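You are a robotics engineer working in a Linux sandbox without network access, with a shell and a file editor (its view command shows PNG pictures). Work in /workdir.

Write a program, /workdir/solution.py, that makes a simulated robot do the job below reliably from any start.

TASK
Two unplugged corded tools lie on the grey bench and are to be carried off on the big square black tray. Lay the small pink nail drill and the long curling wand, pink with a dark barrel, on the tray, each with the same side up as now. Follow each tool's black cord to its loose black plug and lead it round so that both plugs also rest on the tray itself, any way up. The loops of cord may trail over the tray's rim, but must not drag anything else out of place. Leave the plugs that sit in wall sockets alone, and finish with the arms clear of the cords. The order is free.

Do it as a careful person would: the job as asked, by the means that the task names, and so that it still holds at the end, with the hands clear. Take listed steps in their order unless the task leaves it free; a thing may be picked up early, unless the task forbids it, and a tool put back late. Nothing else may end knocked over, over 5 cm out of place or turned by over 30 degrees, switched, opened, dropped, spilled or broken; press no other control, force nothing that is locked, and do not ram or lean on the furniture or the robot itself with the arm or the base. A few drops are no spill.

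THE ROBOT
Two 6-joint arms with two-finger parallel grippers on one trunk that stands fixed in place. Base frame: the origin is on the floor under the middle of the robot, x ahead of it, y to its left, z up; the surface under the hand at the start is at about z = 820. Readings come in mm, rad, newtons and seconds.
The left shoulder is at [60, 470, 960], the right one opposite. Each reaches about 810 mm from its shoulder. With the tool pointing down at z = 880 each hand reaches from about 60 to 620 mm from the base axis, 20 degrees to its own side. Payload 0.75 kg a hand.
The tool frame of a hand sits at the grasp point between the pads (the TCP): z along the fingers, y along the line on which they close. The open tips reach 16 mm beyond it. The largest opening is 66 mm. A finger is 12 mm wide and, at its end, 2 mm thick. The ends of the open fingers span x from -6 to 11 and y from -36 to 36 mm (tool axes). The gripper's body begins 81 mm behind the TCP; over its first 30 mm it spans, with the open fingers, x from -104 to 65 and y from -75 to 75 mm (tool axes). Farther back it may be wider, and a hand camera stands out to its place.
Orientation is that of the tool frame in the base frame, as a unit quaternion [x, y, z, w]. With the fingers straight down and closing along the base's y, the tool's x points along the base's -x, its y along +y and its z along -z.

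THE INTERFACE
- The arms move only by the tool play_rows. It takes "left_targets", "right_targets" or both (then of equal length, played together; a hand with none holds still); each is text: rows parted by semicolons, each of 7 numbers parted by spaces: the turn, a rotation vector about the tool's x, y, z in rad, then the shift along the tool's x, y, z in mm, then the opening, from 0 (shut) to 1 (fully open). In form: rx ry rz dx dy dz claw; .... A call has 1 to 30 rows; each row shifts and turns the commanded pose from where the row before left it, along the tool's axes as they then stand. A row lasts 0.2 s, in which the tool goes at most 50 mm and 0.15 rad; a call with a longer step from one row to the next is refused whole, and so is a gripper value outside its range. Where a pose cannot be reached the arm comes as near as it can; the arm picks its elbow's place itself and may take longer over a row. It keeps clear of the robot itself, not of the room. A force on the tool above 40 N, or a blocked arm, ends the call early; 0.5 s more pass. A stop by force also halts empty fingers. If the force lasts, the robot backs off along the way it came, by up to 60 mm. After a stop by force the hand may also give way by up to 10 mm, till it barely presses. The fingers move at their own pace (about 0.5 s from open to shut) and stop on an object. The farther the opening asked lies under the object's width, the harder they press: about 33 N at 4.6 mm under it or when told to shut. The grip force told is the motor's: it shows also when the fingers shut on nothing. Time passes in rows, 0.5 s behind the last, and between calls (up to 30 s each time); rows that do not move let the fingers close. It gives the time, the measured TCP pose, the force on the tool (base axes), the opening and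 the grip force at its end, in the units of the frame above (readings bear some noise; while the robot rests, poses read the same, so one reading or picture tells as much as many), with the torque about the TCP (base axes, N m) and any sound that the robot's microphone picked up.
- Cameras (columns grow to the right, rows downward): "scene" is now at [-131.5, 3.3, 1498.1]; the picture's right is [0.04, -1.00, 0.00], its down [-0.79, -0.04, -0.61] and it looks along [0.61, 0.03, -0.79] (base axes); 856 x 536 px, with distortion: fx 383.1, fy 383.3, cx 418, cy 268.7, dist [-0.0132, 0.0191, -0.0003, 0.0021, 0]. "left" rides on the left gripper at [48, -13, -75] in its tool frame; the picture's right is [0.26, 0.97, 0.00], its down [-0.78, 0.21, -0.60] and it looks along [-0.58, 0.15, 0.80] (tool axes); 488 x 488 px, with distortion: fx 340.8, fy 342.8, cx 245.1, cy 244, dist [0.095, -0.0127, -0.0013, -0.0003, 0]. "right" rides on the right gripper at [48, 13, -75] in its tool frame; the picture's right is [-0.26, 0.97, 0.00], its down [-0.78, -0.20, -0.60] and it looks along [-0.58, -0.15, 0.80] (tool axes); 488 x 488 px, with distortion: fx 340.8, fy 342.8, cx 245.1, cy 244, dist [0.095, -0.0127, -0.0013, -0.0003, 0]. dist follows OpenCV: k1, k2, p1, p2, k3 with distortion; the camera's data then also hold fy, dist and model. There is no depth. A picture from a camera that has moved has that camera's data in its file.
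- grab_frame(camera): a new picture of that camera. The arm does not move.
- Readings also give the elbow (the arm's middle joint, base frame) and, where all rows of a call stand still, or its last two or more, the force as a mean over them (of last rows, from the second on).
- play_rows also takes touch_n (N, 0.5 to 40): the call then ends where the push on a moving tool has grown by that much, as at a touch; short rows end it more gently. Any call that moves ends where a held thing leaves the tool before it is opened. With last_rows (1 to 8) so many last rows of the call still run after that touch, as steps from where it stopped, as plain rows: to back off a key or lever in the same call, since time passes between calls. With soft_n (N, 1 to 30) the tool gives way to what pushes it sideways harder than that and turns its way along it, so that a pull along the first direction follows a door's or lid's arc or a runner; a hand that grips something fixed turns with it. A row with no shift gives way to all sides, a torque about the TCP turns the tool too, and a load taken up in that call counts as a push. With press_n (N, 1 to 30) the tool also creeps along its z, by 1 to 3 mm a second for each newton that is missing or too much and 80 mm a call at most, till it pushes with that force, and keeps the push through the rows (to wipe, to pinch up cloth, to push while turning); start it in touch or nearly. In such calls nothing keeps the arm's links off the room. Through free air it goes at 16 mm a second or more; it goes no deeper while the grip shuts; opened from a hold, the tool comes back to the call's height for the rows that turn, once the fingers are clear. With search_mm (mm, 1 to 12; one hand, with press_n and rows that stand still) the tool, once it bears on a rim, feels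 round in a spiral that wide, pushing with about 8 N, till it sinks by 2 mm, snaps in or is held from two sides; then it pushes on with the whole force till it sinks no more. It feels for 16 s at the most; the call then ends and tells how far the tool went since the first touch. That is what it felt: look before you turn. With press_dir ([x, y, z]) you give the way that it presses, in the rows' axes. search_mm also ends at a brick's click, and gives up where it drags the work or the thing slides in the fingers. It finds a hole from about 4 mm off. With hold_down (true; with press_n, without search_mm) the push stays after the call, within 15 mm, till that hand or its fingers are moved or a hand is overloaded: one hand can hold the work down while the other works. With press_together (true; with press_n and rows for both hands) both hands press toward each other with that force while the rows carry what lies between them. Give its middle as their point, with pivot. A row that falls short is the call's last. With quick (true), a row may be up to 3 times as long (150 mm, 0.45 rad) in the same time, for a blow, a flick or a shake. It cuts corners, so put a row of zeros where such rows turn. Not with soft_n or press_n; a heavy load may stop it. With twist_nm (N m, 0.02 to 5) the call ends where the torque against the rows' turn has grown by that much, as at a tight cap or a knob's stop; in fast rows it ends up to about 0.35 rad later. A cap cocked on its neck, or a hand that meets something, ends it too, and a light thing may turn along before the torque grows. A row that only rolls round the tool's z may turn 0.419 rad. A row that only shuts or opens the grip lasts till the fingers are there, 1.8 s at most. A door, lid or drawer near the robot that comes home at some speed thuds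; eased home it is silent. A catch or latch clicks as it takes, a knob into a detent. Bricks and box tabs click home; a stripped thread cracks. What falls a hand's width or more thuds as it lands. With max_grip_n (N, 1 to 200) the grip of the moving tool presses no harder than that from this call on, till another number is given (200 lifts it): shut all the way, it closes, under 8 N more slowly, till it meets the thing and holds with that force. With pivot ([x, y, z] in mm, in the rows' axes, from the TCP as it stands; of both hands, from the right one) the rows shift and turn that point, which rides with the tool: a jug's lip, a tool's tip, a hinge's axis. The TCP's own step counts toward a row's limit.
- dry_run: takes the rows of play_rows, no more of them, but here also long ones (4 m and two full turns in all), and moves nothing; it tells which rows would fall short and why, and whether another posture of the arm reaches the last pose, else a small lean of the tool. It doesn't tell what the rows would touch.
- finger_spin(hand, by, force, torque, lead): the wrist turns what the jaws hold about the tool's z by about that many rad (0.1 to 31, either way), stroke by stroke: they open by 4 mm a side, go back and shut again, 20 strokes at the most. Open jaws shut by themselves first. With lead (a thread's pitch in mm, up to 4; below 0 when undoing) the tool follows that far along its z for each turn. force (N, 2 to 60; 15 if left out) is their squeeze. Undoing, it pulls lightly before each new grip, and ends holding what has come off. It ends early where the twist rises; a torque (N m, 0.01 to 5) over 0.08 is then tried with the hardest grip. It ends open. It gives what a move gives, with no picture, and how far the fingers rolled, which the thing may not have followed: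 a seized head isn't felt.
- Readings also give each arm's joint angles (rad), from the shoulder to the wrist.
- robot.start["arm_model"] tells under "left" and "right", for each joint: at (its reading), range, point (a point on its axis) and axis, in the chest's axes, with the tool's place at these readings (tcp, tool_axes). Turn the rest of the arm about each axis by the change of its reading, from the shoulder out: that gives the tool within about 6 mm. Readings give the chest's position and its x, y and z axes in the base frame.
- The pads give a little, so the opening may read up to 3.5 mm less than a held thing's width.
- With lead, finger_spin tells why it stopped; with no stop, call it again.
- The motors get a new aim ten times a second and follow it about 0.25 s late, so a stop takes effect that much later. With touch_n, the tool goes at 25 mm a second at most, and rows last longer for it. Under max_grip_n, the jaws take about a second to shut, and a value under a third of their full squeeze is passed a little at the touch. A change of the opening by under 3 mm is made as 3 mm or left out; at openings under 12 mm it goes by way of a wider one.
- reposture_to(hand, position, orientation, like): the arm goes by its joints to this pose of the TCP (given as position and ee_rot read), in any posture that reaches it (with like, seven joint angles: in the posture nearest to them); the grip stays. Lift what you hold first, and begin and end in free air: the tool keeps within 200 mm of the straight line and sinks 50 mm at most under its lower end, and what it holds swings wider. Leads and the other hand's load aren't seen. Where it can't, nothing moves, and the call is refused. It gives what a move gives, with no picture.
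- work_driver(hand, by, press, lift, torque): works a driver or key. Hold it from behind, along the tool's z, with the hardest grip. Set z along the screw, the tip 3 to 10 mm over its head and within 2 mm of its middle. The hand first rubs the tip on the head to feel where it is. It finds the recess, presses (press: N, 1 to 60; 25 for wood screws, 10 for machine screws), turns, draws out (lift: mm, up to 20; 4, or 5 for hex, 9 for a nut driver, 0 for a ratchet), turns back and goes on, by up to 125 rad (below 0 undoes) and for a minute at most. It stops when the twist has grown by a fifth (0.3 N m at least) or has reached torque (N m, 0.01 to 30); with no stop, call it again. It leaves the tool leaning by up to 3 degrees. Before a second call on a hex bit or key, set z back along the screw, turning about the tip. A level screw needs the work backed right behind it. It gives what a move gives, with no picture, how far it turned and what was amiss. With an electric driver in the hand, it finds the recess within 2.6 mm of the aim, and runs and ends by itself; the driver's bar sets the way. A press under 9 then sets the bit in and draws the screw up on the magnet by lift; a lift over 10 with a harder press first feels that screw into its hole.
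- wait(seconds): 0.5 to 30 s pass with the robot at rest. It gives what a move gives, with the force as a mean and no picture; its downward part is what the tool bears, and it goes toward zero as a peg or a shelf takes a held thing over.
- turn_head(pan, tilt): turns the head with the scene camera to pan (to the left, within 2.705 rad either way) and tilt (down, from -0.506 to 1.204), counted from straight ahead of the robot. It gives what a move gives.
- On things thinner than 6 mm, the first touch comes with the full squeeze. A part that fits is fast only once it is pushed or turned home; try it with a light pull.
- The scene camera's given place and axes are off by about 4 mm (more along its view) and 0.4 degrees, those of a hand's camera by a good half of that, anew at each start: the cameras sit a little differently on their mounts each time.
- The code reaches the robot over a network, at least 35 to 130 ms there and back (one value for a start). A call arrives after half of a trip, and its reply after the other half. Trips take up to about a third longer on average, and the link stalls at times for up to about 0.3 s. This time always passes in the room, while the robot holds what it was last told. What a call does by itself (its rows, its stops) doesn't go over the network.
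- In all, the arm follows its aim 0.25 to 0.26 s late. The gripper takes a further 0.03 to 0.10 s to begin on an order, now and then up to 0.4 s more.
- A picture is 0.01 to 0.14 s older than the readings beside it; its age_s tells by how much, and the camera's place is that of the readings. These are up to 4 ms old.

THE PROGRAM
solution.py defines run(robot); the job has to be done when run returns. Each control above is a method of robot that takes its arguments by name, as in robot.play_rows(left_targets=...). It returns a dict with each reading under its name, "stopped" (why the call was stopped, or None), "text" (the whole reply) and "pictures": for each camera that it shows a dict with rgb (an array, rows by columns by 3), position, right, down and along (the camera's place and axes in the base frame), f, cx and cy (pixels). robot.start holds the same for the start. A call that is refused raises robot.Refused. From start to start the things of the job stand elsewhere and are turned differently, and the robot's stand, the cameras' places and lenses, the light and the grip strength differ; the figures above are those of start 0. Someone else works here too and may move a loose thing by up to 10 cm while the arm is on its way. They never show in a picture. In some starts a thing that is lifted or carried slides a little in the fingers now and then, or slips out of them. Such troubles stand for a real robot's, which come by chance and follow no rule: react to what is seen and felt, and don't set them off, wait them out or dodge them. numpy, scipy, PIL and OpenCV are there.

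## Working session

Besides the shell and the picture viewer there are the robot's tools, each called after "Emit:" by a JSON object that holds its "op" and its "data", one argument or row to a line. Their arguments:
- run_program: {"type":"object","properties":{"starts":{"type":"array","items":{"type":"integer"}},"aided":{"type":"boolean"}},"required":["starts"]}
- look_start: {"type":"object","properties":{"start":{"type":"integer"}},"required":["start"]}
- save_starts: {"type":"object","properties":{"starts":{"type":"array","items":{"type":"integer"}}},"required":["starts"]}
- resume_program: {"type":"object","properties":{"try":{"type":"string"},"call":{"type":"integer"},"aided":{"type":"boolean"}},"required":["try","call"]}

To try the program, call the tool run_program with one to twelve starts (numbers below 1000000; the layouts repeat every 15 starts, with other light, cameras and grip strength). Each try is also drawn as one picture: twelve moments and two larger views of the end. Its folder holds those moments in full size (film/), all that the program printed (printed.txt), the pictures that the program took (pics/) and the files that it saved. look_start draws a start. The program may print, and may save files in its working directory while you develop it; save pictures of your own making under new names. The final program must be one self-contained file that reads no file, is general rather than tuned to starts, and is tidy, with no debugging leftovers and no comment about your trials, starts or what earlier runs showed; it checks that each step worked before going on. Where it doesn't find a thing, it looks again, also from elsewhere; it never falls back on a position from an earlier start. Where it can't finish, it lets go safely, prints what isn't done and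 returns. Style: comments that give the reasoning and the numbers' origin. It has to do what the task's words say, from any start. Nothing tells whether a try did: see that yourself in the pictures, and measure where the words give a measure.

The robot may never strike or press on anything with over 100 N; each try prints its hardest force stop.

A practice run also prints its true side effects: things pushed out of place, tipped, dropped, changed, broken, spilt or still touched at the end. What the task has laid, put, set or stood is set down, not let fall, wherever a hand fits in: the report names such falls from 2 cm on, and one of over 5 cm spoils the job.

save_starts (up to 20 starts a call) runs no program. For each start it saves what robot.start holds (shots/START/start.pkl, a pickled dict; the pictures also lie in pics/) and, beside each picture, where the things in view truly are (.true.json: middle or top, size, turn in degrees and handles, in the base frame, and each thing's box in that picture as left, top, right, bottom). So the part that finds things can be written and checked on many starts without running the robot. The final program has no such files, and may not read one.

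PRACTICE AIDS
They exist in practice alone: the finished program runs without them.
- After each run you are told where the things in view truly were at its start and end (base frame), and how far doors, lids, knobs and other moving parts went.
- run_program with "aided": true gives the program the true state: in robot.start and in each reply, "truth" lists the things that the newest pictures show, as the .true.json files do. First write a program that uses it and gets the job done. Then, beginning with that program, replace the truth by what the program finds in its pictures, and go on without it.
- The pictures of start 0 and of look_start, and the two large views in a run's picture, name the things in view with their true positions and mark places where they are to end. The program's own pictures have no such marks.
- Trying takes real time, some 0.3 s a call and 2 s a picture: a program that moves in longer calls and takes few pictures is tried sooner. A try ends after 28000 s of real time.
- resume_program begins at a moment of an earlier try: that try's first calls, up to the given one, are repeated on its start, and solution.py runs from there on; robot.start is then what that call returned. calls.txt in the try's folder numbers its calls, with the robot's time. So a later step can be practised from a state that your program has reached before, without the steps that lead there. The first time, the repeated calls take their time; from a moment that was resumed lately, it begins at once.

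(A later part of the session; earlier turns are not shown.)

```bash
cd /workdir/dev && cat parts/90_job.py parts/99_dev.py
```

```text
# ---------------------------------------------------------------- the job

HEAD_POSES = ((0.0, 0.88), (0.2, 0.98), (-0.2, 0.98), (0.0, 0.75))  # the first shows the whole bench
MOST_ROUNDS = 18    # four moves do the job if nothing goes wrong
CLIP_OPENING = 28.0  # narrow enough for the fingers to fit between two clips


class Job:
    def __init__(self, robot):
        self.robot = robot
        self.arms = {side: Arm(robot, side) for side in (1, -1)}
        self.rng = np.random.default_rng(0)
        self.survey = None
        self.greys = {}         # the bench's colour in each hand camera
        self.histories = {WAND: History(), DRILL: History()}
        self.expected, self.sighted, self.missed = {}, {}, []       # hints for the next survey
        self.confirmed = set()  # the tools whose plugs the survey has from a hand camera
        self.wand_goal = None   # kept free while the drill goes first
        self.order_changed = False
        self.tray_home = None   # the tray as first seen
        self.clips, self.clip_homes = {}, {}    # the hair clips as last and as first seen
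        self.standing = {}      # where each clip was last known to stand upright

    def picture(self, camera):
        return shot(self.robot, camera)  #DEV
        return self.robot.grab_frame(camera=camera)["pictures"][camera]

    def look(self):
        """Park the arms and survey the bench; from other head poses too, if a thing is
        missing or in doubt."""
        self.park()
        found, propped = [], [shape for shape, history in self.histories.items() if history.propped]
        for head_pose in HEAD_POSES:
            self.robot.turn_head(pan=head_pose[0], tilt=head_pose[1])
            try:
                survey = Survey(self.picture("scene"), self.expected, self.sighted, self.missed, propped)
            except NotFound:
                if not found and head_pose == HEAD_POSES[-1]:
                    raise
                continue
            survey.shot = SHOTS[-1]  #DEV
            found.append((sum(survey.doubts.values()), *head_pose, survey))
            if not any(survey.doubts.values()):
                break
        _, pan, tilt, survey = min(found)
        if (pan, tilt) != head_pose:
            self.robot.turn_head(pan=pan, tilt=tilt)
        self.survey, self.tray_home = survey, self.tray_home or survey.tray
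        keep_survey(self)  #DEV
        self.clips, self.clip_homes = {**self.clips, **survey.clips}, {**survey.clips, **self.clip_homes}
        self.standing = {**self.clip_homes, **self.standing}
        self.confirmed, self.sighted = set(self.sighted), {}
        self.expected = {shape: np.vstack([line, survey.plugs[shape].position])
                         for shape, line in survey.lines.items()}
        for shape, history in self.histories.items():
            history.pinned = history.pinned and survey.crossed(shape)
            history.propped = history.propped and not survey.on_tray(shape)[0]
        for arm in self.arms.values():
            if arm not in self.greys:
                self.greys[arm] = View(self.picture(arm.name), survey.bare_bench()).grey

    def park(self):
        for arm in self.arms.values():
            if length(arm.aim - shoulder_of(arm.side) - PARK) > 30:
                arm.park()

    def plan_for(self, shape):
        """(planner, moves) for this tool and its plug; no moves if nothing is left to do."""
        survey, history = self.survey, self.histories[shape]
        if survey.doubts[shape] and history.misses >= 3:    # the hand cameras can't find it either
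            return None, []
        if all(survey.on_tray(shape)):
            flawed = survey.lines[shape][:, 0].min() < BASE_EDGE or survey.tilted(shape)
            if not flawed or not history.touch_ups:
                return None, []
            history.touch_ups -= 1
        planner = Planner(survey, shape, history, self.rng, self.wand_goal)
        cost, history.plan = planner.search()  #DEV
        note("PLAN", shape.name, cost, *["\n      %s" % m for m in history.plan])  #DEV
        return planner, history.plan  #DEV
        history.plan = planner.search()[1]
        return planner, history.plan

    def plan(self):
        """The wand goes first, as it fits only along a diagonal, unless it would come to
        lie on the drill's cord."""
        for shape, history in self.histories.items():
            if history.pinned and history.touch_ups and not all(self.survey.on_tray(shape)):
                history.touch_ups -= 1      # pulling on this cord would tow the other tool and the tray
                planner = Planner(self.survey, other_tool(shape), self.histories[other_tool(shape)], self.rng)
                planner.history.plan = planner.step_off()
                note("PLAN step off", planner.history.plan)  #DEV
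                return planner, planner.history.plan
        if self.wand_goal is not None:
            planner, moves = self.plan_for(DRILL)
            if len(moves):
                return planner, moves
            self.wand_goal = None
        planner, moves = self.plan_for(WAND)
        if not len(moves):
            return self.plan_for(DRILL)
        goals = [Pose((m[GOAL_X], m[GOAL_Y], TRAY_FLOOR), m[GOAL_YAW]) for m in moves if not m[END]]
        if goals and not self.order_changed and not all(self.survey.on_tray(DRILL)):
            if gaps(discs_at(WAND, goals[-1].position, goals[-1].yaw), planner.bench.other_cord).min() < 15:
                self.wand_goal, self.order_changed = goals[-1], True
                return self.plan_for(DRILL)
        return planner, moves

    def hand_view(self, arm):
        return View(self.picture(arm.name), self.survey.bare_bench(), self.greys[arm])

    def grasp(self, arm, planner, seen, move):
        """Take hold of a thing, with two looks on the way down. Returns its pose as this
        arm's readings have it, or None if the plan has to be made anew."""
        tool, shape = planner.shapes[0], planner.shapes[int(move[END])]
        confirmed = shape is PLUG and tool in self.confirmed

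        def hand_for(pose):
            return [path[0] for path in hand_path(planner.bench, shape, pose, move)]

        def close_up(expected, spread):
            view = self.hand_view(arm)
            pose, match = (plug_close_up(view, expected, spread) if shape is PLUG
                           else tool_close_up(view, shape, expected))
            keep_close(shape, expected, pose, match, self.greys[arm])  #DEV
            yaw = expected.yaw + wrap(2 * (pose.yaw - expected.yaw)) / 2 if confirmed else pose.yaw
            return Pose(levelled(view, pose, seen), yaw) if match > 0.48 else None

        arm.hover(*hand_for(seen))
        pose = close_up(seen, 16)
        if pose is None:
            if self.survey.doubts[tool] or not any(length(seen.position - place) < 25 for place in self.missed):
                self.missed.append(seen.position)
                return None
            pose = seen     # the head has now seen it there twice; the grip will tell
        elif confirmed and length(pose.position - seen.position) < 32:
            # A tumbled plug looks different from each side; the closing fingers square it up.
            pose = Pose(pose.position, seen.yaw + np.clip(pose.yaw - seen.yaw, -0.3, 0.3))
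        elif differs(pose, seen, 32, 0.33):
            if shape is PLUG:
                self.sighted[tool] = pose
            return None
        arm.draw_near(*hand_for(pose))
        closer = close_up(pose, 5)
        if closer is not None and not differs(closer, pose, 14, 0.33):
            pose = closer
        return pose if arm.take(shape, *hand_for(pose)) else None

    def follow_tray(self, position, axes):
        """A pose of the hand, moved along with the tray if that has been shifted."""
        old = self.survey.tray
        new = self.survey.tray_in(self.picture("scene"))
        note("tray shift", new.position - old.position, new.yaw - old.yaw)  #DEV
        if length(new.position - old.position) < 12 or outside(old, TRAY_SIZE, position) > 0:
            return position, axes
        return new.place(old.local(position)), new.axes @ old.axes.T @ axes

    def carry(self, arm, positions, axes, dodges=()):
        """Take the held thing along a path and set it down; if the way is blocked, back where
        it was. Returns whether it has got to the path's end, and whether it is left propped up."""
        way = positions[:, 2] > positions[-1, 2] + 30
        try:
            arm.follow(positions[way], axes[way], 25)
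            goal, goal_axes = self.follow_tray(positions[-1], axes[-1])
            arm.follow([goal + (arm.aim[2] - goal[2]) * UP, goal + 22 * UP], [goal_axes] * 2, 20)
        except Stopped:
            note("STOP")  #DEV
            arm.set_opening(0.0)
            if arm.width < EMPTY:   # it has slipped out
                return False, False
            reached = length(positions - arm.position).argmin()
            arm.follow(positions[reached:0:-1], axes[reached:0:-1], 25)
            return False, not arm.set_down(positions[0], axes[0])
        return True, not arm.set_down(goal, goal_axes, dodges)

    def perform(self, planner, move):
        end, arm, history = int(move[END]), self.arms[move[SIDE]], planner.history
        tool, shape = planner.shapes[0], planner.shapes[end]
        seen = (self.survey.tools, self.survey.plugs)[end][tool]
        keep_plan(planner, move)  #DEV
        pose = self.grasp(arm, planner, seen, move)
        history.misses = history.misses + 1 if pose is None else 0
        if pose is None:
            note("NO GRASP")  #DEV
            return
        future = planner.advance(planner.now.take([0]), end, move[None])
        dodges = () if end else planner.dodges(move)
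        # The hand's and the head's views differ mostly by the arm's own error, which it
        # has at the goal as well.
        move = move.copy()
        move[[GOAL_X, GOAL_Y]] += np.clip(0.6 * (pose.position - seen.position)[:2], -9, 9)
        move[GOAL_YAW] += wrap(pose.yaw - seen.yaw)
        positions, axes = hand_path(planner.bench, shape, pose, move)
        self.histories[other_tool(tool)].pinned |= not end      # until the survey shows it lying clear
        history.last_end = end
        arrived, propped = self.carry(arm, positions, axes, dodges)
        history.propped = history.propped if end else propped
        if arrived:
            self.expected[tool], history.plan = np.vstack([future.root, future.nodes()[0]]), history.plan[1:]
            history.detours += planner.done[end] or outside(planner.tray, TRAY_SIZE, positions[-1]) > 0

    def clip_close_up(self, arm, planner):
        """A clip's footprint as this arm's readings have it, and its roll; or None twice."""
        view = self.hand_view(arm)
        fit = find_clip(view, planner.colour, length((GRID - planner.clip.position)[..., :2]) < 100, close=True)
        note("clip close", len(SHOTS) - 1, fit and flat(fit) - flat(planner.clip), [round(f[0]) for f in FITS])  #DEV
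        if fit is None:
            return None, None
        middle = Pose(fit.place((0, 0, 5)) - 5 * UP, fit.yaw)
        return Pose(levelled(view, middle, planner.clip), fit.yaw), fit.roll

    def approach_clip(self, planner, hold, move):
        """Bring the hand over a clip, with two looks. Returns the move's path, or None."""
        arm, pose = self.arms[move[SIDE]], planner.clip
        for approach in (arm.hover, arm.draw_near):
            approach(*[poses[0] for poses in planner.path(pose, hold, move)])
            pose = self.clip_close_up(arm, planner)[0]
            if pose is None or is_astray(pose, planner.clip):
                return None
        # The arm's own error is the same at the goal.
        move[[GOAL_X, GOAL_Y]] += (pose.position - planner.clip.position)[:2]
        move[GOAL_YAW] += wrap(pose.yaw - planner.clip.yaw)
        return planner.path(pose, hold, move)

    def slide_clip(self, planner, cord):
        hold, move, shifts = planner.way_off(cord)
        note("UNTHREAD", planner.colour, cord.place, cord.through, hold, shifts.round().tolist())  #DEV
        if move is None or not (path := self.approach_clip(planner, hold, move)):
            return
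        arm, position, axes = self.arms[move[SIDE]], path[0][0], path[1][0]
        if cord.in_jaws:    # with the fingertips on it, 8 mm over the bench, the handle is right down
            arm.set_opening(5.0)
            arm.arrive(position + 11 * UP, axes, 6)
            arm.follow(arm.aim + shifts, [axes] * 2, 7)
        elif arm.take(CLIP, position, axes, CLIP_OPENING):
            arm.follow(arm.aim + shifts + 4 * UP, [axes] * 2, 7)
            arm.set_opening(arm.release)

    def carry_clip(self, planner, move):
        note("CARRY CLIP", planner.colour, move)  #DEV
        if move is not None and (path := self.approach_clip(planner, CLIP_HINGE, move)):
            arm = self.arms[move[SIDE]]
            if arm.take(CLIP, path[0][0], path[1][0], CLIP_OPENING):
                self.carry(arm, *path)

    def clear_away(self, planner):
        cord = crossing(self.survey, planner.clip)
        if cord:
            self.slide_clip(planner, cord)
        else:
            self.carry_clip(planner, planner.way_aside())

    def put_back(self, planner):
        """Take a close look at a clip that has moved, and do the next thing that it needs."""
        home = self.clip_homes[planner.colour]
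        move = planner.way_home(home)
        if move is None:
            return
        arm = self.arms[move[SIDE]]
        arm.hover(*[poses[0] for poses in planner.path(planner.clip, 0.0, move)])
        pose, roll = self.clip_close_up(arm, planner)
        note("INSPECT", planner.colour, roll)  #DEV
        if roll == 0:
            self.standing[planner.colour] = planner.clip
        if not roll and not is_astray(planner.clip, home):
            return
        if cord := crossing(self.survey, planner.clip):
            self.slide_clip(planner, cord)
        elif roll:
            planner.clip = pose
            self.carry_clip(planner, planner.way_aside(roll))
        else:
            self.carry_clip(planner, move)

    def clips_in_the_way(self):
        """The nearest first, as it opens the way for those behind it."""
        swept, found = sweep_distance(self.survey) < 20, []
        for colour, pose in sorted(self.survey.clips.items(), key=lambda item: item[1].position[0]):
            cord = crossing(self.survey, pose)
            if cord and cord.through or is_astray(pose, self.clip_homes[colour]) and swept[cell_of(pose.position)]:
                found.append(colour)
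        return found

    def stray_clips(self):
        """Those out of place, and those that may have tipped: that shifts a clip by 13 mm."""
        return [colour for colour, pose in self.survey.clips.items()
                if is_astray(pose, self.clip_homes[colour]) or differs(pose, self.standing[colour], 6, 0.1)]

    def see_to_clips(self, pending, action, rounds):
        """Act on each clip for as long as it is listed, but for so many rounds at most."""
        tried = []
        while colours := [colour for colour in pending() if tried.count(colour) < rounds]:
            tried.append(colours[0])
            self.attempt(action, ClipPlanner(self.survey, self.clips, colours[0], self.rng))

    def attempt(self, action, *arguments):
        """One round: act, end safely if the arm is stopped, and see what has come of it."""
        try:
            action(*arguments)
        except Stopped:
            note("STOPPED")  #DEV
            for arm in self.arms.values():
                arm.let_go()
        self.look()

    def work(self):
        """Go on till a survey shows nothing left to do. Returns what is not done."""
        self.look()
        self.see_to_clips(self.clips_in_the_way, self.clear_away, 4)
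        for _ in range(MOST_ROUNDS):
            planner, moves = self.plan()
            if len(moves):
                self.attempt(self.perform, planner, moves[0])
            elif all(self.survey.on_tray(WAND) + self.survey.on_tray(DRILL)):
                break
        self.see_to_clips(self.stray_clips, self.put_back, 8)
        return self.faults()

    def faults(self):
        survey = self.survey
        faults = ["the %s hair clip is out of place or tipped" % colour for colour in self.stray_clips()]
        if length(survey.tray.position - self.tray_home.position) > 50:
            faults.append("the tray is over 5 cm from where it stood")
        for shape, line in survey.lines.items():
            tool_on_tray, plug_on_tray = survey.on_tray(shape)
            checks = {"the %s is not lying on the tray": tool_on_tray,
                      "the %s does not seem to lie the same side up": survey.rolls[shape] < 0.55,
                      "the %s's plug is not lying on the tray": plug_on_tray,
                      "the %s's plug was not found for sure": not survey.doubts[shape],
                      "the %s's cord may touch the robot": line[:, 0].min() > BASE_EDGE - 10}
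            faults += [fault % shape.name for fault, good in checks.items() if not good]
        return faults


def run(robot):
    global SAVE; SAVE = True  #DEV
    job = Job(robot)
    try:
        undone = job.work()
    except NotFound as missing:
        undone = ["cannot find %s, so the job is left as it stands" % missing]
    except robot.Refused as refusal:
        undone = ["the robot refused a move (%s), so the job is left as it stands" % refusal]
        for arm in job.arms.values():
            with contextlib.suppress(robot.Refused):
                arm.aim, arm.aim_axes = arm.position, arm.axes
                arm.let_go()
                arm.park()
    print("Not done: " + "; ".join(undone) if undone else "Both tools and both plugs lie on the tray.")
#DEV-BEGIN
import pickle
LOG = []
SHOTS = []
def note(*a):
    np.set_printoptions(precision=2, suppress=True, linewidth=200)
    LOG.append(' '.join('%.2f' % x if isinstance(x, (float, np.floating)) else str(x) for x in a))
    if SAVE: open('log.txt', 'a').write(LOG[-1] + '\n')
SAVE = False
def dump(): pickle.dump(SHOTS, open('shots.pkl', 'wb'))
def flat(p): return np.r_[p.position, p.yaw, p.roll, p.dip]
def shot(robot, cam):
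    r = robot.grab_frame(camera=cam)
    SHOTS.append(dict(tag='', cam=cam, pic=r['pictures'][cam], truth=r.get('truth')))
    dump()
    return r['pictures'][cam]
def keep_survey(job):
    s = job.survey
    if s.shot is not SHOTS[-1]: SHOTS.append(dict(s.shot))
    note('doubts', list(s.doubts.values()), [(c[:2], *np.round(flat(p)[[0, 1, 3]] * (1, 1, 57.3)).astype(int).tolist()) for c, p in s.clips.items()])
    SHOTS[-1].update(tag='survey', expected={k.name: v for k, v in job.expected.items()}, sighted={k.name: flat(v) for k, v in job.sighted.items()}, missed=list(job.missed),
        tools={k.name: flat(v) for k, v in s.tools.items()}, plugs={k.name: flat(v) for k, v in s.plugs.items()}, lines={k.name: v for k, v in s.lines.items()}, tray=flat(s.tray))
    note('SURVEY', len(SHOTS) - 1, *[(k.name[:4], int(s.on_tray(k)[0]), int(s.on_tray(k)[1]), int(s.lines[k][:, 0].min())) for k in s.tools]); dump()
def keep_close(shape, expected, pose, match, grey):
    SHOTS[-1].update(tag='close', shape=shape.name, expected=flat(expected), pose=flat(pose), match=match, grey=grey)
    note('close', len(SHOTS) - 1, shape.name, (pose.position - expected.position).round(1), wrap(pose.yaw - expected.yaw), pose.roll, 'match', match); dump()
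def keep_plan(planner, move):
    e = int(move[END]); f = planner.now.take([0])
    p = hand_paths(planner.bench, planner.shapes[e], f.places[:, e], f.yaws[:, e], move[None], count=20)[0][0]
    planner.advance(f, e, move[None])
    [s for s in SHOTS if s['tag'] == 'survey'][-1].update(move=move, tool=planner.shapes[0].name, path=p, future=np.vstack([f.root, f.nodes()[0]]), wand=None if planner.wand is None else flat(planner.wand)); dump()
#DEV-END
```

```bash
cd /workdir/dev && cat parts/20_view.py parts/30_find.py parts/55_close.py
```

```text
# ---------------------------------------------------------------- pictures

CELL = 2.0      # of the bench map: a little under one pixel of the head camera
MAP_X = np.arange(40.0, 920.0, CELL)
MAP_Y = np.arange(-800.0, 800.0, CELL)
GRID = np.stack(np.meshgrid(MAP_X, MAP_Y, [0.0], indexing="ij"), -1)[:, :, 0]


def cell_of(points):
    i = np.clip(((points[..., 0] - MAP_X[0]) / CELL + 0.5).astype(int), 0, len(MAP_X) - 1)
    j = np.clip(((points[..., 1] - MAP_Y[0]) / CELL + 0.5).astype(int), 0, len(MAP_Y) - 1)
    return i, j


def marked(points):
    mask = np.zeros(GRID.shape[:2], bool)
    mask[cell_of(points)] = True
    return mask


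def blur(image, sigma):
    return cv2.GaussianBlur(image.astype(np.float32), (0, 0), sigma)


def distance_to(mask):
    """For each map cell, the distance in mm to the nearest cell of the mask."""
    return cv2.distanceTransform((~mask).astype(np.uint8), cv2.DIST_L2, 5).clip(0, 1e4) * CELL


def grown(mask, radius):
    return distance_to(mask) <= radius


def opened(mask, radius):
    """The parts of a map mask into which a disc of this radius fits."""
    return grown(distance_to(~mask) > radius, radius)


class View:
    """One picture, with its colours measured against the bench's grey, which takes
    out the light and the camera's colour cast."""

    def __init__(self, picture, bench_points, grey=None):
        self.lens = picture
        self.eye = np.array(picture["position"], float)
        self.axes = np.stack([picture["right"], picture["down"], picture["along"]], 1)
        rgb = picture["rgb"].astype(np.float32)
        self.shape = rgb.shape[:2]
        self.grey = self.bench_grey(rgb, bench_points, grey)
        rgb /= self.grey
        self.light = rgb.mean(2)
        self.red = blur(rgb[..., 0] - rgb[..., 1], 0.7)
        self.blue = blur(rgb[..., 2] - rgb[..., 1], 0.7)
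        # Against the bench's 1.0, black plastic reads 0.2 to 0.45 and shadows from 0.55.
        self.dark = ramp(self.light, 0.6, 0.43)
        # Red over green is 0.15 on the wand, 0.28 on the drill and under 0.07 on stains.
        # Orange and brown lack blue; purple has too much of it.
        self.pink = (ramp(self.red, 0.05, 0.11) * ramp(self.light, 0.45, 0.7)
                     * ramp(self.blue, -0.09, -0.04) * ramp(self.blue - 0.5 * self.red, 0.05, 0.0))
        # In a very bright picture pink burns out to white, but in narrower patches than the bench.
        burnt = ramp(picture["rgb"][..., 0].astype(np.float32), 246, 253) * ramp(self.grey[0], 170, 200)
        self.pink = np.maximum(self.pink, burnt - ndimage.grey_opening(burnt, int(picture["f"] / 16)))
        # Yellow, teal and purple, which neither a tool nor the bench has.
        self.gaudy = ramp(np.maximum(np.abs(self.blue), -self.red), 0.15, 0.25)

    def bench_grey(self, rgb, points, known):
        """The median colour at places of bare bench; the known one if too few are in view."""
        u, v = np.round(self.project(points)).astype(int).T
        seen = (u >= 0) & (v >= 0) & (u < self.shape[1]) & (v < self.shape[0])
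        colours = rgb[v[seen], u[seen]]
        if known is None and len(colours) < 200:
            colours = rgb.reshape(-1, 3)
        level = np.percentile(colours[:, 1], 80) if known is None else known[1]
        colours = colours[colours[:, 1] > 0.6 * level]
        if len(colours) < 200 and known is not None:
            return known
        green = np.median(colours[:, 1])
        return (green * np.median(colours / colours[:, 1:2], 0)).astype(np.float32)

    def project(self, points):
        q = (points - self.eye) @ self.axes
        depth = np.maximum(q[..., 2], 5.0)
        x, y = q[..., 0] / depth, q[..., 1] / depth
        k1, k2, p1, p2, k3 = self.lens.get("dist", np.zeros(5))
        r2 = np.minimum(x * x + y * y, 3.0)     # the lens model holds only inside the picture
        gain = 1 + r2 * (k1 + r2 * (k2 + r2 * k3))
        u = x * gain + 2 * p1 * x * y + p2 * (r2 + 2 * x * x)
        v = y * gain + 2 * p2 * x * y + p1 * (r2 + 2 * y * y)
        return np.stack([self.lens["f"] * u + self.lens["cx"],
                         self.lens.get("fy", self.lens["f"]) * v + self.lens["cy"]], -1)

    def steepness(self):
        """For each pixel, the sine of the angle at which it looks down."""
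        v, u = np.indices(self.shape)
        rays = np.dstack([u - self.lens["cx"], v - self.lens["cy"], np.full(self.shape, self.lens["f"])])
        return -unit(rays) @ self.axes[2]

    def at_height(self, points, z):
        """The points moved along their lines of sight to the height z."""
        ray = points - self.eye
        return self.eye + ray * ((z - self.eye[2]) / ray[..., 2])[..., None]

    def sample(self, image, points):
        """The image's values at a two-dimensional array of points."""
        return cv2.remap(image.astype(np.float32), self.project(points).astype(np.float32), None,
                         cv2.INTER_LINEAR)

    def from_above(self, image, z):
        """The image as a bench map, true for what lies at the height z."""
        return self.sample(image, GRID + z * UP)

    def cover(self, parts):
        """(window, share of each of its pixels) that these convex parts cover."""
        hulls = [cv2.convexHull(self.project(p).clip(-2e3, 3e3).astype(np.float32))[:, 0]
                 for p in parts]
        corners, limit = np.vstack(hulls), np.array(self.shape[::-1])
        low = np.clip(np.floor(corners.min(0)) - 1, 0, limit - 1).astype(int)
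        high = np.clip(np.ceil(corners.max(0)) + 2, low + 1, limit).astype(int)
        width, height = high - low
        fine = 6 if width * height < 4000 else 3
        canvas = np.zeros((height * fine, width * fine), np.uint8)
        for hull in hulls:
            fixed_point = (((hull - low + 0.5) * fine - 0.5) * 16).astype(np.int32)
            cv2.fillConvexPoly(canvas, fixed_point, 255, shift=4)
        share = cv2.resize(canvas, (width, height), interpolation=cv2.INTER_AREA) / np.float32(255)
        return (slice(low[1], high[1]), slice(low[0], high[0])), share

    def mask(self, parts):
        image = np.zeros(self.shape, np.float32)
        window, share = self.cover(parts)
        image[window] = share
        return image

    def overlap(self, vote, parts):
        """The sum of the pixels' votes, for or against, inside the parts' silhouette."""
        window, share = self.cover(parts)
        return float((vote[window] * share).sum())
# ---------------------------------------------------------------- finding the tray and the tools

def find_front_edge(view):
    """The x of the bench's front edge: where, coming from the robot, grey takes over."""
    plain = (view.light > 0.72) & (np.abs(view.red) < 0.1) & (np.abs(view.blue) < 0.1)
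    share = view.from_above(plain, BENCH_Z)[:, np.abs(MAP_Y) < 450].mean(1)
    return MAP_X[np.argmax(ndimage.median_filter(share, 9) > 0.4)] + 3.0


def find_box(view, image, size, unknown):
    """The pose of a low box of this size, or None: a rectangle in which `image` is high
    just inside the border and low just outside. `unknown` pixels vote neither way."""
    seen = view.from_above(image * (1 - unknown) + 0.3 * unknown, BENCH_Z + 0.6 * size[2])[::2, ::2]
    span = np.arange(-240.0, 241.0, 2 * CELL)
    offsets = np.stack(np.meshgrid(span, span, [0.0], indexing="ij"), -1)[:, :, 0]
    best = (0.0, 0.0, 0.0, 0.0)
    limit = 45 if size[0] == size[1] else 90
    for yaw in np.radians(np.arange(-limit, limit, 4.5)):
        reach = outside(Pose((0, 0, 0), yaw), size, offsets)
        inner, outer = (reach > -22) & (reach < -4), (reach > 4) & (reach < 22)
        score = cv2.filter2D(seen, -1, inner / inner.sum() - outer / outer.sum())
        score[:, np.abs(MAP_Y[::2]) > 640] = 0      # the parked hands
        i, j = np.unravel_index(score.argmax(), score.shape)
        best = max(best, (score[i, j], MAP_X[2 * i], MAP_Y[2 * j], yaw))
    if best[0] < 0.52:      # a corner of any larger thing makes under 0.5
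        return None
    return fit_box(view, (2 * image - 1) * (1 - unknown), size, Pose((best[1], best[2], BENCH_Z), best[3]), 3)


def fit_box(view, vote, size, start, step):
    """Fit a low box's silhouette. Where the votes leave it open, it stays at `start`."""
    corners = standing_box(size)

    def pose_of(p):
        return Pose(start.position + (p[0], p[1], 0), start.yaw + p[2] / TRAY_HALF)

    return pose_of(climb(lambda p: view.overlap(vote, [pose_of(p).place(corners)]) - 5 * length(p),
                         np.zeros(3), [step] * 3)[1])


def tool_likeness(view, shape, pink, centres, yaw):
    """How well a tool with this heading matches at each centre; about 1 for the tool."""
    def mean(image, xs, ys, z=0.0):
        offsets = np.array([(x, y, z) for x in xs for y in ys], float) @ turn_z(yaw).T
        return view.sample(image, centres[:, None] + offsets).mean(1)

    half = shape.size[0] / 2
    spine = np.linspace(8 - half, half - 8, 9)
    score = (mean(pink, spine, (-8, 0, 8)) - 0.5 * mean(pink, spine, (-30, 30))
             - 0.3 * mean(pink, (-half - 14, half + 18), (-5, 5)))
    depth = mean(view.red, spine, (-4, 4))
    if shape is WAND:
        return (score + 0.5 * (mean(view.dark, range(100, 200, 20), (-5, 5)) - 1)
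                + 0.4 * (mean(pink, (218, 224), (-4, 4)) - 0.6) - 4 * np.maximum(depth - 0.16, 0))
    brown_bit = ramp(mean(view.red - view.blue, (101, 106, 111), (0,)), 0.06, 0.2)
    gaudy = mean(view.gaudy, np.linspace(-100, 100, 11), (-40, -20, 0, 20, 40))  # the hair clips
    return score + 0.25 * brown_bit - 4 * np.maximum(0.17 - depth, 0) - 1.5 * gaudy


def fit_tool(view, shape, vote, start, free_height):
    """Fit the silhouette of a thing's coloured parts. Returns the pose and the share of
    the silhouette that has the colour."""
    parts = [shape.body] + {DRILL: [], WAND: [WAND_TIP], CLIP: CLIP_LEVER}[shape]
    area = view.mask([start.place(p) for p in parts]).sum()
    bright = ramp(view.light, 0.55, 0.75) * (vote < 0)      # where the barrel can't be

    def pose_of(p):
        moved = start.place((p[0], p[1], 0.0))
        return Pose(view.at_height(moved, moved[2] + p[2]), start.yaw + p[3], start.roll)

    def score(p):
        # The height is known to some 6 mm; the silhouette's size may correct that.
        doubt = 0.01 * area * (p[2] / 6) ** 2
        if shape is WAND:
            doubt += 0.6 * view.overlap(bright, [pose_of(p).place(WAND_BARREL)])
        return view.overlap(vote, [pose_of(p).place(part) for part in parts]) - doubt

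    pose = pose_of(climb(score, np.zeros(4), (6, 4, 4 * free_height, 0.04))[1])
    placed = [pose.place(part) for part in parts]
    seen = max(view.overlap(vote != 0, placed), 0.4 * area, 1.0)
    return pose, view.overlap(vote > 0, placed) / seen


def find_tool(view, shape, tray, pink):
    """A tool's pose from the head camera, or None."""
    z = BENCH_Z + shape.rest
    core = blur(view.from_above(pink, z), 2.5) > 0.3
    core[(MAP_X < 150) | (MAP_X > 820)] = False
    centres = GRID[::2, ::2][core[::2, ::2]] + z * UP
    if not len(centres):
        return None
    yaws = np.radians(np.arange(-180, 180, 3))
    scores = np.array([tool_likeness(view, shape, pink, centres, yaw) for yaw in yaws])
    k, n = np.unravel_index(scores.argmax(), scores.shape)
    if scores[k, n] < 0.5:
        return None
    centre = centres[n]
    if np.abs(tray.local(centre)[:2]).max() < TRAY_HALF:
        centre = view.at_height(centre, TRAY_FLOOR + shape.rest)
    return fit_tool(view, shape, 2 * pink - 0.9, Pose(centre, yaws[k]), False)[0]


def roll_of(view, shape, pose):
    """How far a tool is rolled from having its switch and lamp on top, where they show as
    gaps in the pink. Half a turn if they are out of sight."""
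    rolls = np.radians(np.arange(-90, 91, 5))
    normals = np.stack([0 * rolls, -np.sin(rolls), np.cos(rolls)], -1)
    score = 0.0
    for x, distance in TOP_MARKS[shape]:
        places = normals[:, None] * shape.size[2] / 2 + np.outer(x + np.array([-3, 0, 3]), (1, 0, 0))
        before, mark, after = (view.sample(view.red, pose.place(places + (d, 0, 0))) for d in (-distance, 0, distance))
        score += (np.minimum(before, after) - mark).max(1)
    score *= normals @ unit(pose.local(view.eye)) > 0
    note("roll", shape.name, np.degrees(rolls[score.argmax()]), score.max())  #DEV
    return rolls[score.argmax()] if score.max() > 0.06 else np.pi


def find_clip(view, colour, allowed, close=False):
    """The pose of the hair clip of this colour inside a mask of the map, or None. Only a
    close view tells whether it stands or is tipped onto a side."""
    chroma = np.dstack([view.red, view.blue]) / (blur(view.light, 0.7) + 0.1)[..., None]
    image = ramp(length(chroma), 0.1, 0.24) * ramp(np.abs(wrap(heading(chroma) - CLIP_HUES[colour])), 0.36, 0.26)
    vote = np.where(length(chroma) > 0.17, 1.4 * image - 0.4, 2 * image - 1)    # other clips may hide it
    labels, count = ndimage.label(grown((view.from_above(image, TRACE_Z) > 0.5) & allowed, 6))
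    fits = []
    for points in (GRID[labels == label + 1] for label in range(count)):
        spreads, ways = np.linalg.eigh(np.cov(points[:, :2].T))
        if 20 < spreads[1] ** 0.5 < 42 and spreads[0] < 0.3 * spreads[1]:   # a bar 70 to 145 mm long
            for roll in (0.0, np.pi / 2, -np.pi / 2) if close else (0.0,):
                for way in (ways[:, 1], -ways[:, 1]):
                    middle = Pose(points.mean(0) + (BENCH_Z + 6.5) * UP, heading(way), roll)
                    start = Pose(middle.place((0, 0, -5)), middle.yaw, roll)
                    fits.append(fit_tool(view, CLIP, vote, start, close))
    global FITS; FITS = [(view.overlap(vote, parts_of(CLIP, p)), s, p) for p, s in fits]  #DEV
    return max((pose for pose, share in fits if share > 0.5), default=None,
               key=lambda pose: view.overlap(vote, parts_of(CLIP, pose)))
# ---------------------------------------------------------------- close looks with a hand camera

def edge_images(view):
    """For 12 directions across an edge, how clear an edge each pixel has. A step of 15 %
    in brightness counts in full, so a plug on the tray counts as much as on the bench."""
    angles, images = np.arange(12) * np.pi / 12, 0.0
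    for channel in (np.log(view.light + 0.05), 2.0 * view.red / (blur(view.light, 1) + 0.1)):
        down, right = np.gradient(blur(channel, 1.3))
        across = np.abs([right * np.cos(a) + down * np.sin(a) for a in angles])
        images = np.maximum(images, np.tanh(np.maximum(across - np.roll(across, 6, 0) - 0.008, 0) / 0.035))
    return images


def outline_of(view, parts):
    """Pixels along the silhouette of two convex parts, and the direction across it at each."""
    hulls = [cv2.convexHull(view.project(part).astype(np.float32))[:, 0] for part in parts]
    pixels, directions = [], []
    for hull, other, count in zip(hulls, hulls[::-1], (61, 31)):
        ring = resample(np.vstack([hull, hull[:1]]), count)
        middles = (ring[1:] + ring[:-1]) / 2
        free = [cv2.pointPolygonTest(other, tuple(point), False) < 0 for point in middles]
        pixels.append(middles[free])
        directions.append(np.round(heading(np.diff(ring, axis=0))[free] * 12 / np.pi + 6).astype(int) % 12)
    return np.vstack(pixels), np.concatenate(directions)


def plug_close_up(view, expected, spread):
    """The plug's pose and a measure of the match (over 0.5 for a plug), from its outline.
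    `spread` is how far in mm it may lie from where it is expected."""
    edges = edge_images(view)
    not_rubber = blur(np.maximum(ramp(view.light, 0.6, 0.95), view.gaudy), 2)
    filling = 0.6 * PLUG.body[::13]
    pixel = length(expected.position - view.eye) / view.lens["f"]
    shifts = np.stack(np.meshgrid(*[np.arange(-2.5 * spread, 2.5 * spread, 2.0) / pixel] * 2), -1).reshape(-1, 2)

    def match(pose, images, shift):
        pixels, directions = outline_of(view, parts_of(PLUG, pose))
        limit = np.array(view.shape[::-1]) - 1
        (u, v), (a, b) = (np.clip(p + shift[:, None] + 0.5, 0, limit).astype(int).T
                          for p in (pixels, view.project(pose.place(filling))))
        doubt = (0.02 * (length(shift) * pixel / spread) ** 2 + 0.015 * pose.roll ** 2 + 0.03 * pose.dip ** 2
                 + 0.02 * ((pose.position[2] - expected.position[2]) / 8) ** 2
                 + 0.04 * min(abs(wrap(pose.yaw - expected.yaw)), 1.0))
        return images[directions[:, None], v, u].mean(0) - 0.3 * not_rubber[b, a].mean(0) - doubt

    coarse = np.array([blur(cv2.dilate(image, np.ones((5, 5))), 1.5) for image in edges])
    fine = np.array([blur(cv2.dilate(image, np.ones((3, 3))), 1.2) for image in edges])
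    starts = []
    for yaw in expected.yaw + np.radians(np.arange(0, 360, 15)):
        for tilt in ((0.0, 0.0), (-0.6, 0.0), (0.6, 0.0), (1.5, 0.0), (0.0, 0.8)):
            scores = match(Pose(expected.position, yaw, *tilt), coarse, shifts)
            moved = expected.position + view.axes[:, :2] @ shifts[scores.argmax()] * pixel
            starts.append((scores.max(), *view.at_height(moved, expected.position[2]), yaw, *tilt))

    def pose_of(p):
        return Pose(view.at_height(np.r_[p[:2], expected.position[2]], p[2]), *p[3:])

    def score(p):
        far = 0.02 * (length(p[:2] - expected.position[:2]) / spread) ** 2
        return match(pose_of(p), fine, np.zeros((1, 2)))[0] - far

    value, best = max((climb(score, start[1:], (2, 2, 5, 0.12, 0.25, 0.25), 3)
                       for start in sorted(starts)[-8:]), key=lambda fit: fit[0])
    return pose_of(best), value


def tool_close_up(view, shape, expected):
    """A tool's pose and the share of its silhouette that is pink. Dark pixels may be a
    finger or a cord in front of it, so they count little."""
    hue, lit = blur(view.red / (view.light + 0.1), 1.5), view.light > 0.5
    inside = lit & (view.mask([expected.place(shape.body)]) > 0.5)
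    if inside.sum() < 100:
        return expected, 0.0
    # The wand is so pale that the threshold has to come from the picture itself. The
    # bench beside it catches up to half of its hue.
    plain, full = np.percentile(hue[lit], 30).clip(-0.03, 0.02), np.percentile(hue[inside], 75)
    pink = ramp((hue - plain) / max(full - plain, 0.05), 0.42, 0.68)
    pink *= ramp(view.light, 0.36, 0.5) * (1 - view.gaudy)
    pink[ndimage.binary_fill_holes(pink > 0.9)] = 1     # the switch and the lamp
    return fit_tool(view, shape, (2 * pink - 0.9) * (1 - 0.6 * view.dark), expected, True)


def levelled(view, pose, seen):
    """A fitted place, brought nearer to the height at which the thing was `seen` to lie:
    the silhouette's size is a poor measure of that."""
    height = seen.position[2] + np.clip(0.4 * (pose.position[2] - seen.position[2]), -4, 6)
    return view.at_height(pose.position, height)
```

```bash
cd /workdir/dev && cat parts/80_arm.py parts/50_survey.py; cat x_clip.py; cat t39.py t40.py; cat clog.sh
```

```text
# ---------------------------------------------------------------- moving the arms

FULL_OPENING = 66.0
EMPTY = 8.0             # fingers that shut further hold nothing, or only a cord
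PROPPED = 18.0          # two cords under a thing raise it by 14 mm, a plug by over 22
ROW_TURN = 0.14         # a row may turn by 0.15 rad at most
NEAR = np.array([0.0, 0.0, -45.0])      # from a grasp: the fingertips are still just above the thing
PARK = np.array([260.0, 0.0, 160.0])    # from the shoulder: there the arm hides none of the things


class Stopped(Exception):
    pass


class Arm:
    """Rows are steps from the commanded pose, so that is kept here beside the measured one."""

    def __init__(self, robot, side):
        self.robot, self.side, self.name = robot, side, "left" if side > 0 else "right"
        self.read(robot.start)
        self.aim, self.aim_axes = self.position, self.axes
        self.opening = self.release = FULL_OPENING

    def read(self, reply):
        self.position = np.array(reply[self.name + "_position"], float)
        self.axes = Rotation.from_quat(reply[self.name + "_ee_rot"]).as_matrix()
        self.width = reply[self.name + "_grip_width"]
        self.reply = reply  #DEV

    def play(self, rows):
        for first in range(0, len(rows), 30):
            text = ";".join(" ".join("%.5f" % value for value in (*row, self.opening / FULL_OPENING))
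                            for row in rows[first:first + 30])
            reply = self.robot.play_rows(**{self.name + "_targets": text})
            self.read(reply)
            note("   ", self.name, reply["time_s"], self.aim.round(), (self.position - self.aim).round(1), "F", reply[self.name + "_force"], "w", self.width, "q", np.array(reply[self.name + "_joint angles"]), reply["stopped"] or "")  #DEV
            if reply["stopped"]:
                self.stop(reply["stopped"])
        # The soft joints give by up to 35 mm and 0.06 rad; much more is a pose out of reach.
        if (length(self.position - self.aim) > 55
                or Rotation.from_matrix(self.axes.T @ self.aim_axes).magnitude() > 0.2):
            self.stop("the arm fell short")

    def stop(self, reason):
        self.aim, self.aim_axes = self.position, self.axes
        raise Stopped(reason)

    def follow(self, positions, axes, step):
        """Go through these poses, by at most `step` mm a row."""
        rows = []
        for position, frame in zip(positions, axes):
            spin, shift = Rotation.from_matrix(self.aim_axes.T @ frame).as_rotvec(), position - self.aim
            count = int(max(length(spin) / ROW_TURN, length(shift) / step) - 1e-3) + 1
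            rows += [(*spin / count, *shift @ self.aim_axes @ turn(spin * k / count) / count)
                     for k in range(count)]
            self.aim, self.aim_axes = position, frame
        self.play(rows)

    def arrive(self, position, axes, step):
        """Go on downward to a pose. The arm trails its aim by the same few mm as long as
        it keeps its direction, so the aim is set off by that much."""
        self.follow([position + self.aim - self.position], [axes], step)

    def swing(self, position, axes):
        """Go straight through free air, turning the way round that the wrist's roll allows."""
        change, ways = axes @ self.aim_axes.T, []
        short = np.arctan2(change[1, 0] - change[0, 1], change[0, 0] + change[1, 1])
        for spin in (short, short - np.copysign(2 * np.pi, short)):
            tilt = Rotation.from_matrix(turn_z(-spin) @ change).as_rotvec()
            count = int(max((abs(spin) + length(tilt)) / ROW_TURN, length(position - self.aim) / 40)) + 2
            shares = np.linspace(0, 1, count)
            positions = self.aim + np.outer(shares, position - self.aim)
            frames = turn_z(shares * spin) @ turn(np.outer(shares, tilt)) @ self.aim_axes
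            ways.append((positions[1:], within_reach(self.side, positions, frames)[1:]))
        self.follow(*min(ways, key=lambda way: posture(self.side, *way)[3].max()), 40)

    def set_opening(self, opening):
        self.opening = min(opening, FULL_OPENING)
        self.play([(0.0,) * 6] * 2)

    def hover(self, position, axes):
        """Come down to where the camera sees the whole of a thing that is to be grasped so."""
        place = position + axes @ HOVER
        self.swing(place + 30 * UP, axes)
        self.follow([place], [within_reach(self.side, place, axes)], 30)

    def draw_near(self, position, axes):
        self.arrive(position + axes @ NEAR, axes, 20)

    def take(self, shape, position, axes, opening=FULL_OPENING):
        """Go on to the grasp and shut the fingers; they open again unless they read the thing's width."""
        if opening != self.opening:
            self.set_opening(opening)
        self.arrive(position, axes, 15)
        self.set_opening(0.0)
        sound = shape.widths[0] < self.width < shape.widths[1]
        # A plug that its cord twists would wedge itself between half-open fingers and ride
        # up with them. For other things they open less, for the neighbours' sake.
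        self.release = FULL_OPENING if shape is PLUG else self.width + 16
        if not sound:
            self.set_opening(opening)
        return sound

    def set_down(self, position, axes, dodges=()):
        """Lower the thing till it bears on what is under it, and let go. If that is more than
        a cord or two, it is first tried again, shifted by each of `dodges`. Returns whether it lies flat."""
        place, dodges = position, list(dodges)
        while True:
            self.arrive(place - 3 * UP, axes, 10)
            flat = self.position[2] < place[2] + PROPPED
            note("landed", self.position[2] - place[2], place - position)  #DEV
            if flat or not dodges:
                self.set_opening(self.release)
                return flat
            last, place = place, position + dodges.pop(0)
            axes = within_reach(self.side, place, axes)
            self.follow([last + 60 * UP, place + 60 * UP, place + 22 * UP], [axes] * 3, 20)

    def let_go(self):
        """After a stop: if the hand still holds something, lower it till it touches, then open."""
        if self.opening > 0:
            return
        if self.width > EMPTY and self.aim[2] > BENCH_Z + 30:
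            with contextlib.suppress(Stopped):
                self.follow([np.r_[self.aim[:2], BENCH_Z + 20]], [self.aim_axes], 8)
        with contextlib.suppress(Stopped):
            self.set_opening(self.release)

    def park(self):
        """Draw the empty fingers out along themselves, rise and go to the parking place."""
        place = shoulder_of(self.side) + PARK
        for _ in range(3):
            try:
                if self.aim[2] < BENCH_Z + 110:
                    # Rising, the hand runs true to its aim, so that is set to where it is.
                    back = (np.r_[self.position[:2], self.aim[2]]
                            - np.outer((12, 45, 90), self.aim_axes[:, 2]) + np.outer((0, 0, 45), UP))
                    self.follow(back, [self.aim_axes] * 2 + [within_reach(self.side, back[2], self.aim_axes)], 25)
                self.opening = FULL_OPENING
                self.swing(place, DOWN)
                return
            except Stopped:
                continue
        # Elbow up, facing ahead, with the wrist bent down and unturned.
        self.read(self.robot.reposture_to(hand=self.name, position=place.tolist(), orientation=[0, 1, 0, 0],
                                          like=[0, -0.3, 0, 1.7, 0, 1.7, 0]))
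        self.aim, self.aim_axes = self.position, self.axes
# ---------------------------------------------------------------- the survey

class NotFound(Exception):
    pass


class Survey:
    """All that one picture of the head camera shows.

    What the robot has done and seen since the last one helps to settle doubts, as where
    the two cords run together: `expected` holds, for each tool, points of its cord up to
    the plug's middle; `sighted` the pose of its plug, if a hand camera has seen that;
    `missed` places where a hand camera has found nothing; `propped` the tools that were
    felt to land on something.
    """

    def __init__(self, picture, expected=(), sighted=(), missed=(), propped=()):
        self.propped = propped
        middle = (GRID[..., 0] > 260) & (GRID[..., 0] < 700) & (np.abs(GRID[..., 1]) < 540)
        self.view = view = View(picture, GRID[middle][::13] + BENCH_Z * UP)
        self.find_boxes()
        self.tools, pink = {}, view.pink
        covered = np.zeros(view.shape, np.float32)
        for shape in (WAND, DRILL):
            self.tools[shape] = pose = find_tool(view, shape, self.tray, pink * (1 - covered))
            if pose is None:
                raise NotFound("the " + shape.name)
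            covered = np.maximum(covered, cv2.dilate(view.mask(parts_of(shape, pose)), np.ones((3, 3))))
        self.rolls = {shape: abs(roll_of(view, shape, pose)) for shape, pose in self.tools.items()}
        # 1/11 rad is twice a plug's width, as the head sees it.
        self.rubber, behind = rubber_image(view, self.tray, int(picture["f"] / 11) | 1, self.big, covered)
        self.covered = covered
        free = middle.any(1, keepdims=True) & ~grown(view.from_above(covered, TRACE_Z) > 0.5, 14)
        self.clips = {colour: pose for colour in CLIP_HUES if (pose := find_clip(view, colour, free))}
        hidden = view.from_above(np.max([covered, view.gaudy, pink], 0), TRACE_Z) > 0.4
        costs = step_costs(view, self.rubber, behind, self.tray, hidden, self.front_edge)
        blobs = [(score - 0.3 * any(length(centre - place) < 25 for place in missed), centre)
                 for score, centre in plug_candidates(view, self.rubber, behind)]
        self.follow_cords(costs, blobs, expected, sighted)

    def find_boxes(self):
        view = self.view
        self.front_edge = find_front_edge(view)
        # The robot's own dark base shows in front of the bench.
        big = view.mask([rounded_box((0, -700, BENCH_Z), (self.front_edge - 2, 700, BENCH_Z + 2), 1)])
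        self.tray = find_box(view, view.dark, TRAY_SIZE, np.maximum(big, view.pink))
        if self.tray is None:
            raise NotFound("the tray")
        big = np.maximum(big, view.mask([self.tray.place(standing_box(TRAY_SIZE))]))
        lilac = ramp(blur(view.blue + view.red, 1), 0.02, 0.06) * ramp(view.blue, 0.0, 0.025)
        self.mixer = find_box(view, lilac, MIXER_SIZE, big)
        depth = distance_to(view.from_above(lilac, BENCH_Z + MIXER_SIZE[2]) < 0.5)[MAP_X < 800]
        if self.mixer is None and depth.max() > 30:     # burnt out, all but the disc near its front
            self.mixer = Pose(GRID[np.unravel_index(depth.argmax(), depth.shape)] + (58, 0, BENCH_Z), 0)
        self.scale = find_box(view, view.dark, SCALE_SIZE, big)
        if self.scale is not None:
            big = np.maximum(big, view.mask([self.scale.place(standing_box(SCALE_SIZE))]))
        self.big = ramp(blur(big, 0.7), 0.1, 0.6)

    def follow_cords(self, costs, blobs, expected, sighted):
        """Trace each tool's cord to each blob that could be a plug, and keep the best pair."""
        view, options = self.view, []
        for shape, pose in self.tools.items():
            hint, ends = None, [(score, centre, None) for score, centre in blobs if score > 0.2]
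            if shape in expected:
                hint = view.at_height(expected[shape], TRACE_Z)
                ends = [(score - 0.3 * ramp(length(centre - expected[shape][-1]), 20, 140), centre, None)
                        for score, centre, _ in ends]
            if shape in sighted:
                ends = [(1.0, sighted[shape].position, sighted[shape].yaw)]
            trace = Trace(costs, view.at_height(pose.place(shape.anchor), TRACE_Z), CORD_LENGTH[shape], hint)
            options.append([])
            for score, centre, yaw in ends:
                cost, line = trace.line_to(view.at_height(centre, TRACE_Z), yaw)
                options[-1].append((cost - 20 * score, centre, line))
        pairs = [(a, b) for a in options[0] for b in options[1] if length(a[1] - b[1]) > 30]
        if not pairs:
            raise NotFound("a plug")
        note("pairs", [(round(float(a[0] + b[0]), 1), a[1][:2].round().tolist(), b[1][:2].round().tolist()) for a, b in sorted(pairs, key=lambda p: p[0][0] + p[1][0])[:3]])  #DEV
        self.plugs, self.lines, self.doubts = {}, {}, {}
        vote = (2 * self.rubber - 1) * (1 - self.covered) * np.maximum(1 - self.big, tray_floor(view, self.tray))
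        for shape, (cost, centre, line) in zip(self.tools, min(pairs, key=lambda pair: pair[0][0] + pair[1][0])):
            if outside(self.tray, TRAY_SIZE, centre) < 0:
                centre = view.at_height(centre, TRAY_FLOOR + PLUG.rest)
            yaw = heading(view.at_height(centre, TRACE_Z) - line[-1])
            self.plugs[shape] = (sighted[shape] if shape in sighted else
                                 fit_plug(view, vote, Pose(centre, yaw), yaw + np.array([-0.3, 0.3]), 0.05)[0])
            # A clear cord and plug cost about -13; a line forced through to a shadow, over 0.
            self.lines[shape], self.doubts[shape] = line, max(cost + 2, 0)

    def tray_in(self, picture):
        """The tray's pose in a later picture from the same head pose, with an arm in the way.
        The tray can't be where the bench shows, nor where another dark thing was before."""
        view = View(picture, self.bare_bench(), self.view.grey)
        before = view.mask([self.tray.place(standing_box(TRAY_SIZE))])
        possible = np.maximum(ramp(view.light, 0.8, 0.62), view.pink) * np.maximum(before, 1 - self.view.dark)
        return fit_box(view, 2 * possible - 1, TRAY_SIZE, self.tray, 8)

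    def bare_bench(self):
        """Points of the bench's top with nothing on or near them."""
        view = self.view
        plain = (np.abs(blur(view.light, 1) - 1) < 0.2) & (np.maximum(view.pink, view.gaudy) < 0.3)
        bare = (distance_to(view.from_above(plain, BENCH_Z) < 0.5) > 16) & (GRID[..., 0] < 760)
        return GRID[::3, ::3][bare[::3, ::3]] + BENCH_Z * UP

    def crossed(self, shape):
        """Whether this tool's cord runs across the other tool, over it or under it."""
        other = other_tool(shape)
        footprint = discs_at(other, self.tools[other].position, self.tools[other].yaw)
        return gaps(as_discs(self.lines[shape]), footprint).min() < 0

    def tilted(self, shape):
        """Whether this tool leans, but less than the half right angle up to which a grip sets it straight."""
        return 0.4 < self.rolls[shape] < 0.8

    def on_tray(self, shape):
        """Whether this tool, and whether its plug, lies inside the rim and on no other thing."""
        things = [(s, pose) for s in self.tools for s, pose in ((s, self.tools[s]), (PLUG, self.plugs[s]))]
        answers = []
        for kind, pose in ((shape, self.tools[shape]), (PLUG, self.plugs[shape])):
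            discs = discs_at(kind, pose.position, pose.yaw)
            # Of two things that overlap, the smaller one counts as lying on top, unless the
            # hand has felt otherwise; then anything close by may be the prop.
            felt = kind in self.propped
            under = [discs_at(s, p.position, p.yaw) for s, p in things
                     if p is not pose and (felt or s not in self.propped and s.size[0] >= kind.size[0])]
            gap = min((gaps(discs[:1] if kind is PLUG else discs, d).min() for d in under), default=np.inf)
            answers.append(tray_margin(self.tray, kind, discs) > -6 and gap > (5 if felt else -12))
        return answers
HOMES = {'pink': (484, 497, -92), 'purple': (512, 499, -89), 'teal': (482, 607, -92), 'yellow': (514, 609, -84)}
def run(robot):
    global SAVE; SAVE = True
    job = Job(robot)
    job.clip_homes = {c: Pose((x, y, 821.5), np.radians(a)) for c, (x, y, a) in HOMES.items()}
    job.look()
    job.see_to_clips(job.stray_clips, job.put_back, 4)
    print(job.faults())
# collect all hand pictures taken at clips, with the colour and the expected pose
from data import *
import re,ast
m=load_sol();out=[]
middle = (m.GRID[..., 0] > 260) & (m.GRID[..., 0] < 700) & (np.abs(m.GRID[..., 1]) < 540)
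for d,S in shots('runs/0[23]*'):
    log=open('/workdir/runs/%s/log.txt'%d).read().splitlines()
    if not any('clip close' in l for l in log): continue
    sv=m.Survey(S[0]['pic']);grey=m.View(S[1]['pic'],sv.bare_bench()).grey
    for n,l in enumerate(log):
        if l.startswith('doubts'): clips={c[0]:c[1:] for c in ast.literal_eval(l[l.index('[('):])}
        if l.startswith('SURVEY'): i=int(l.split()[1]);i+=2*(i==0)
        if l.startswith(('UNTHREAD','PUT BACK','CARRY')): col=[c for c in m.CLIP_HUES if c in l][0]
        if l.startswith('clip close'):
            i+=1
            if log[n+1].startswith('INSPECT'): col=log[n+1].split()[1]
            x,y,a=clips[col[:2]]
            v=m.View(S[i]['pic'],sv.bare_bench(),grey)
            out.append(dict(d=d,i=i,col=col,pic=S[i]['pic'],grey=v.grey,exp=(x,y,a)))
pickle.dump(out,open('clips.pkl','wb'));print(len(out))
from data import *
import cv2
from sheet import sheet
m=load_sol();ims=[]
for c in pickle.load(open('clips.pkl','rb')):
    if c['d'][:3]!='029' or c['i'] not in(7,14,16,18,22,32): continue
    v=m.View(c['pic'],np.zeros((1,3)),c['grey'])
    ch=np.dstack([v.red,v.blue]);a=m.CLIP_HUES[c['col']]
    rel=ch/(m.blur(v.light,.7)+.1)[...,None]
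    im=m.ramp(m.length(rel),.1,.24)*m.ramp(np.abs(m.wrap(m.heading(ch)-a)),.36,.26)
    ab=m.ramp(m.length(ch),0,.6)*m.ramp(np.abs(m.wrap(m.heading(ch)-a)),.5,.36)
    ims+=[cv2.resize(x,(310,310)) for x in(c['pic']['rgb'],np.dstack([(im*255).astype('u1')]*3),np.dstack([(ab*255).astype('u1')]*3))]
sheet(ims,6,'../view/a.png')
awk '/UNTHREAD|CARRY|INSPECT|STOP|stopped|clip close/{print;next} /doubts/{print substr($0,15)} / w ([0-3][0-9]|[0-9])\./{print}' ../runs/$1/log.txt | sed 's/ q \[[^]]*\]//; s/  */ /g' | cut -c1-130
```

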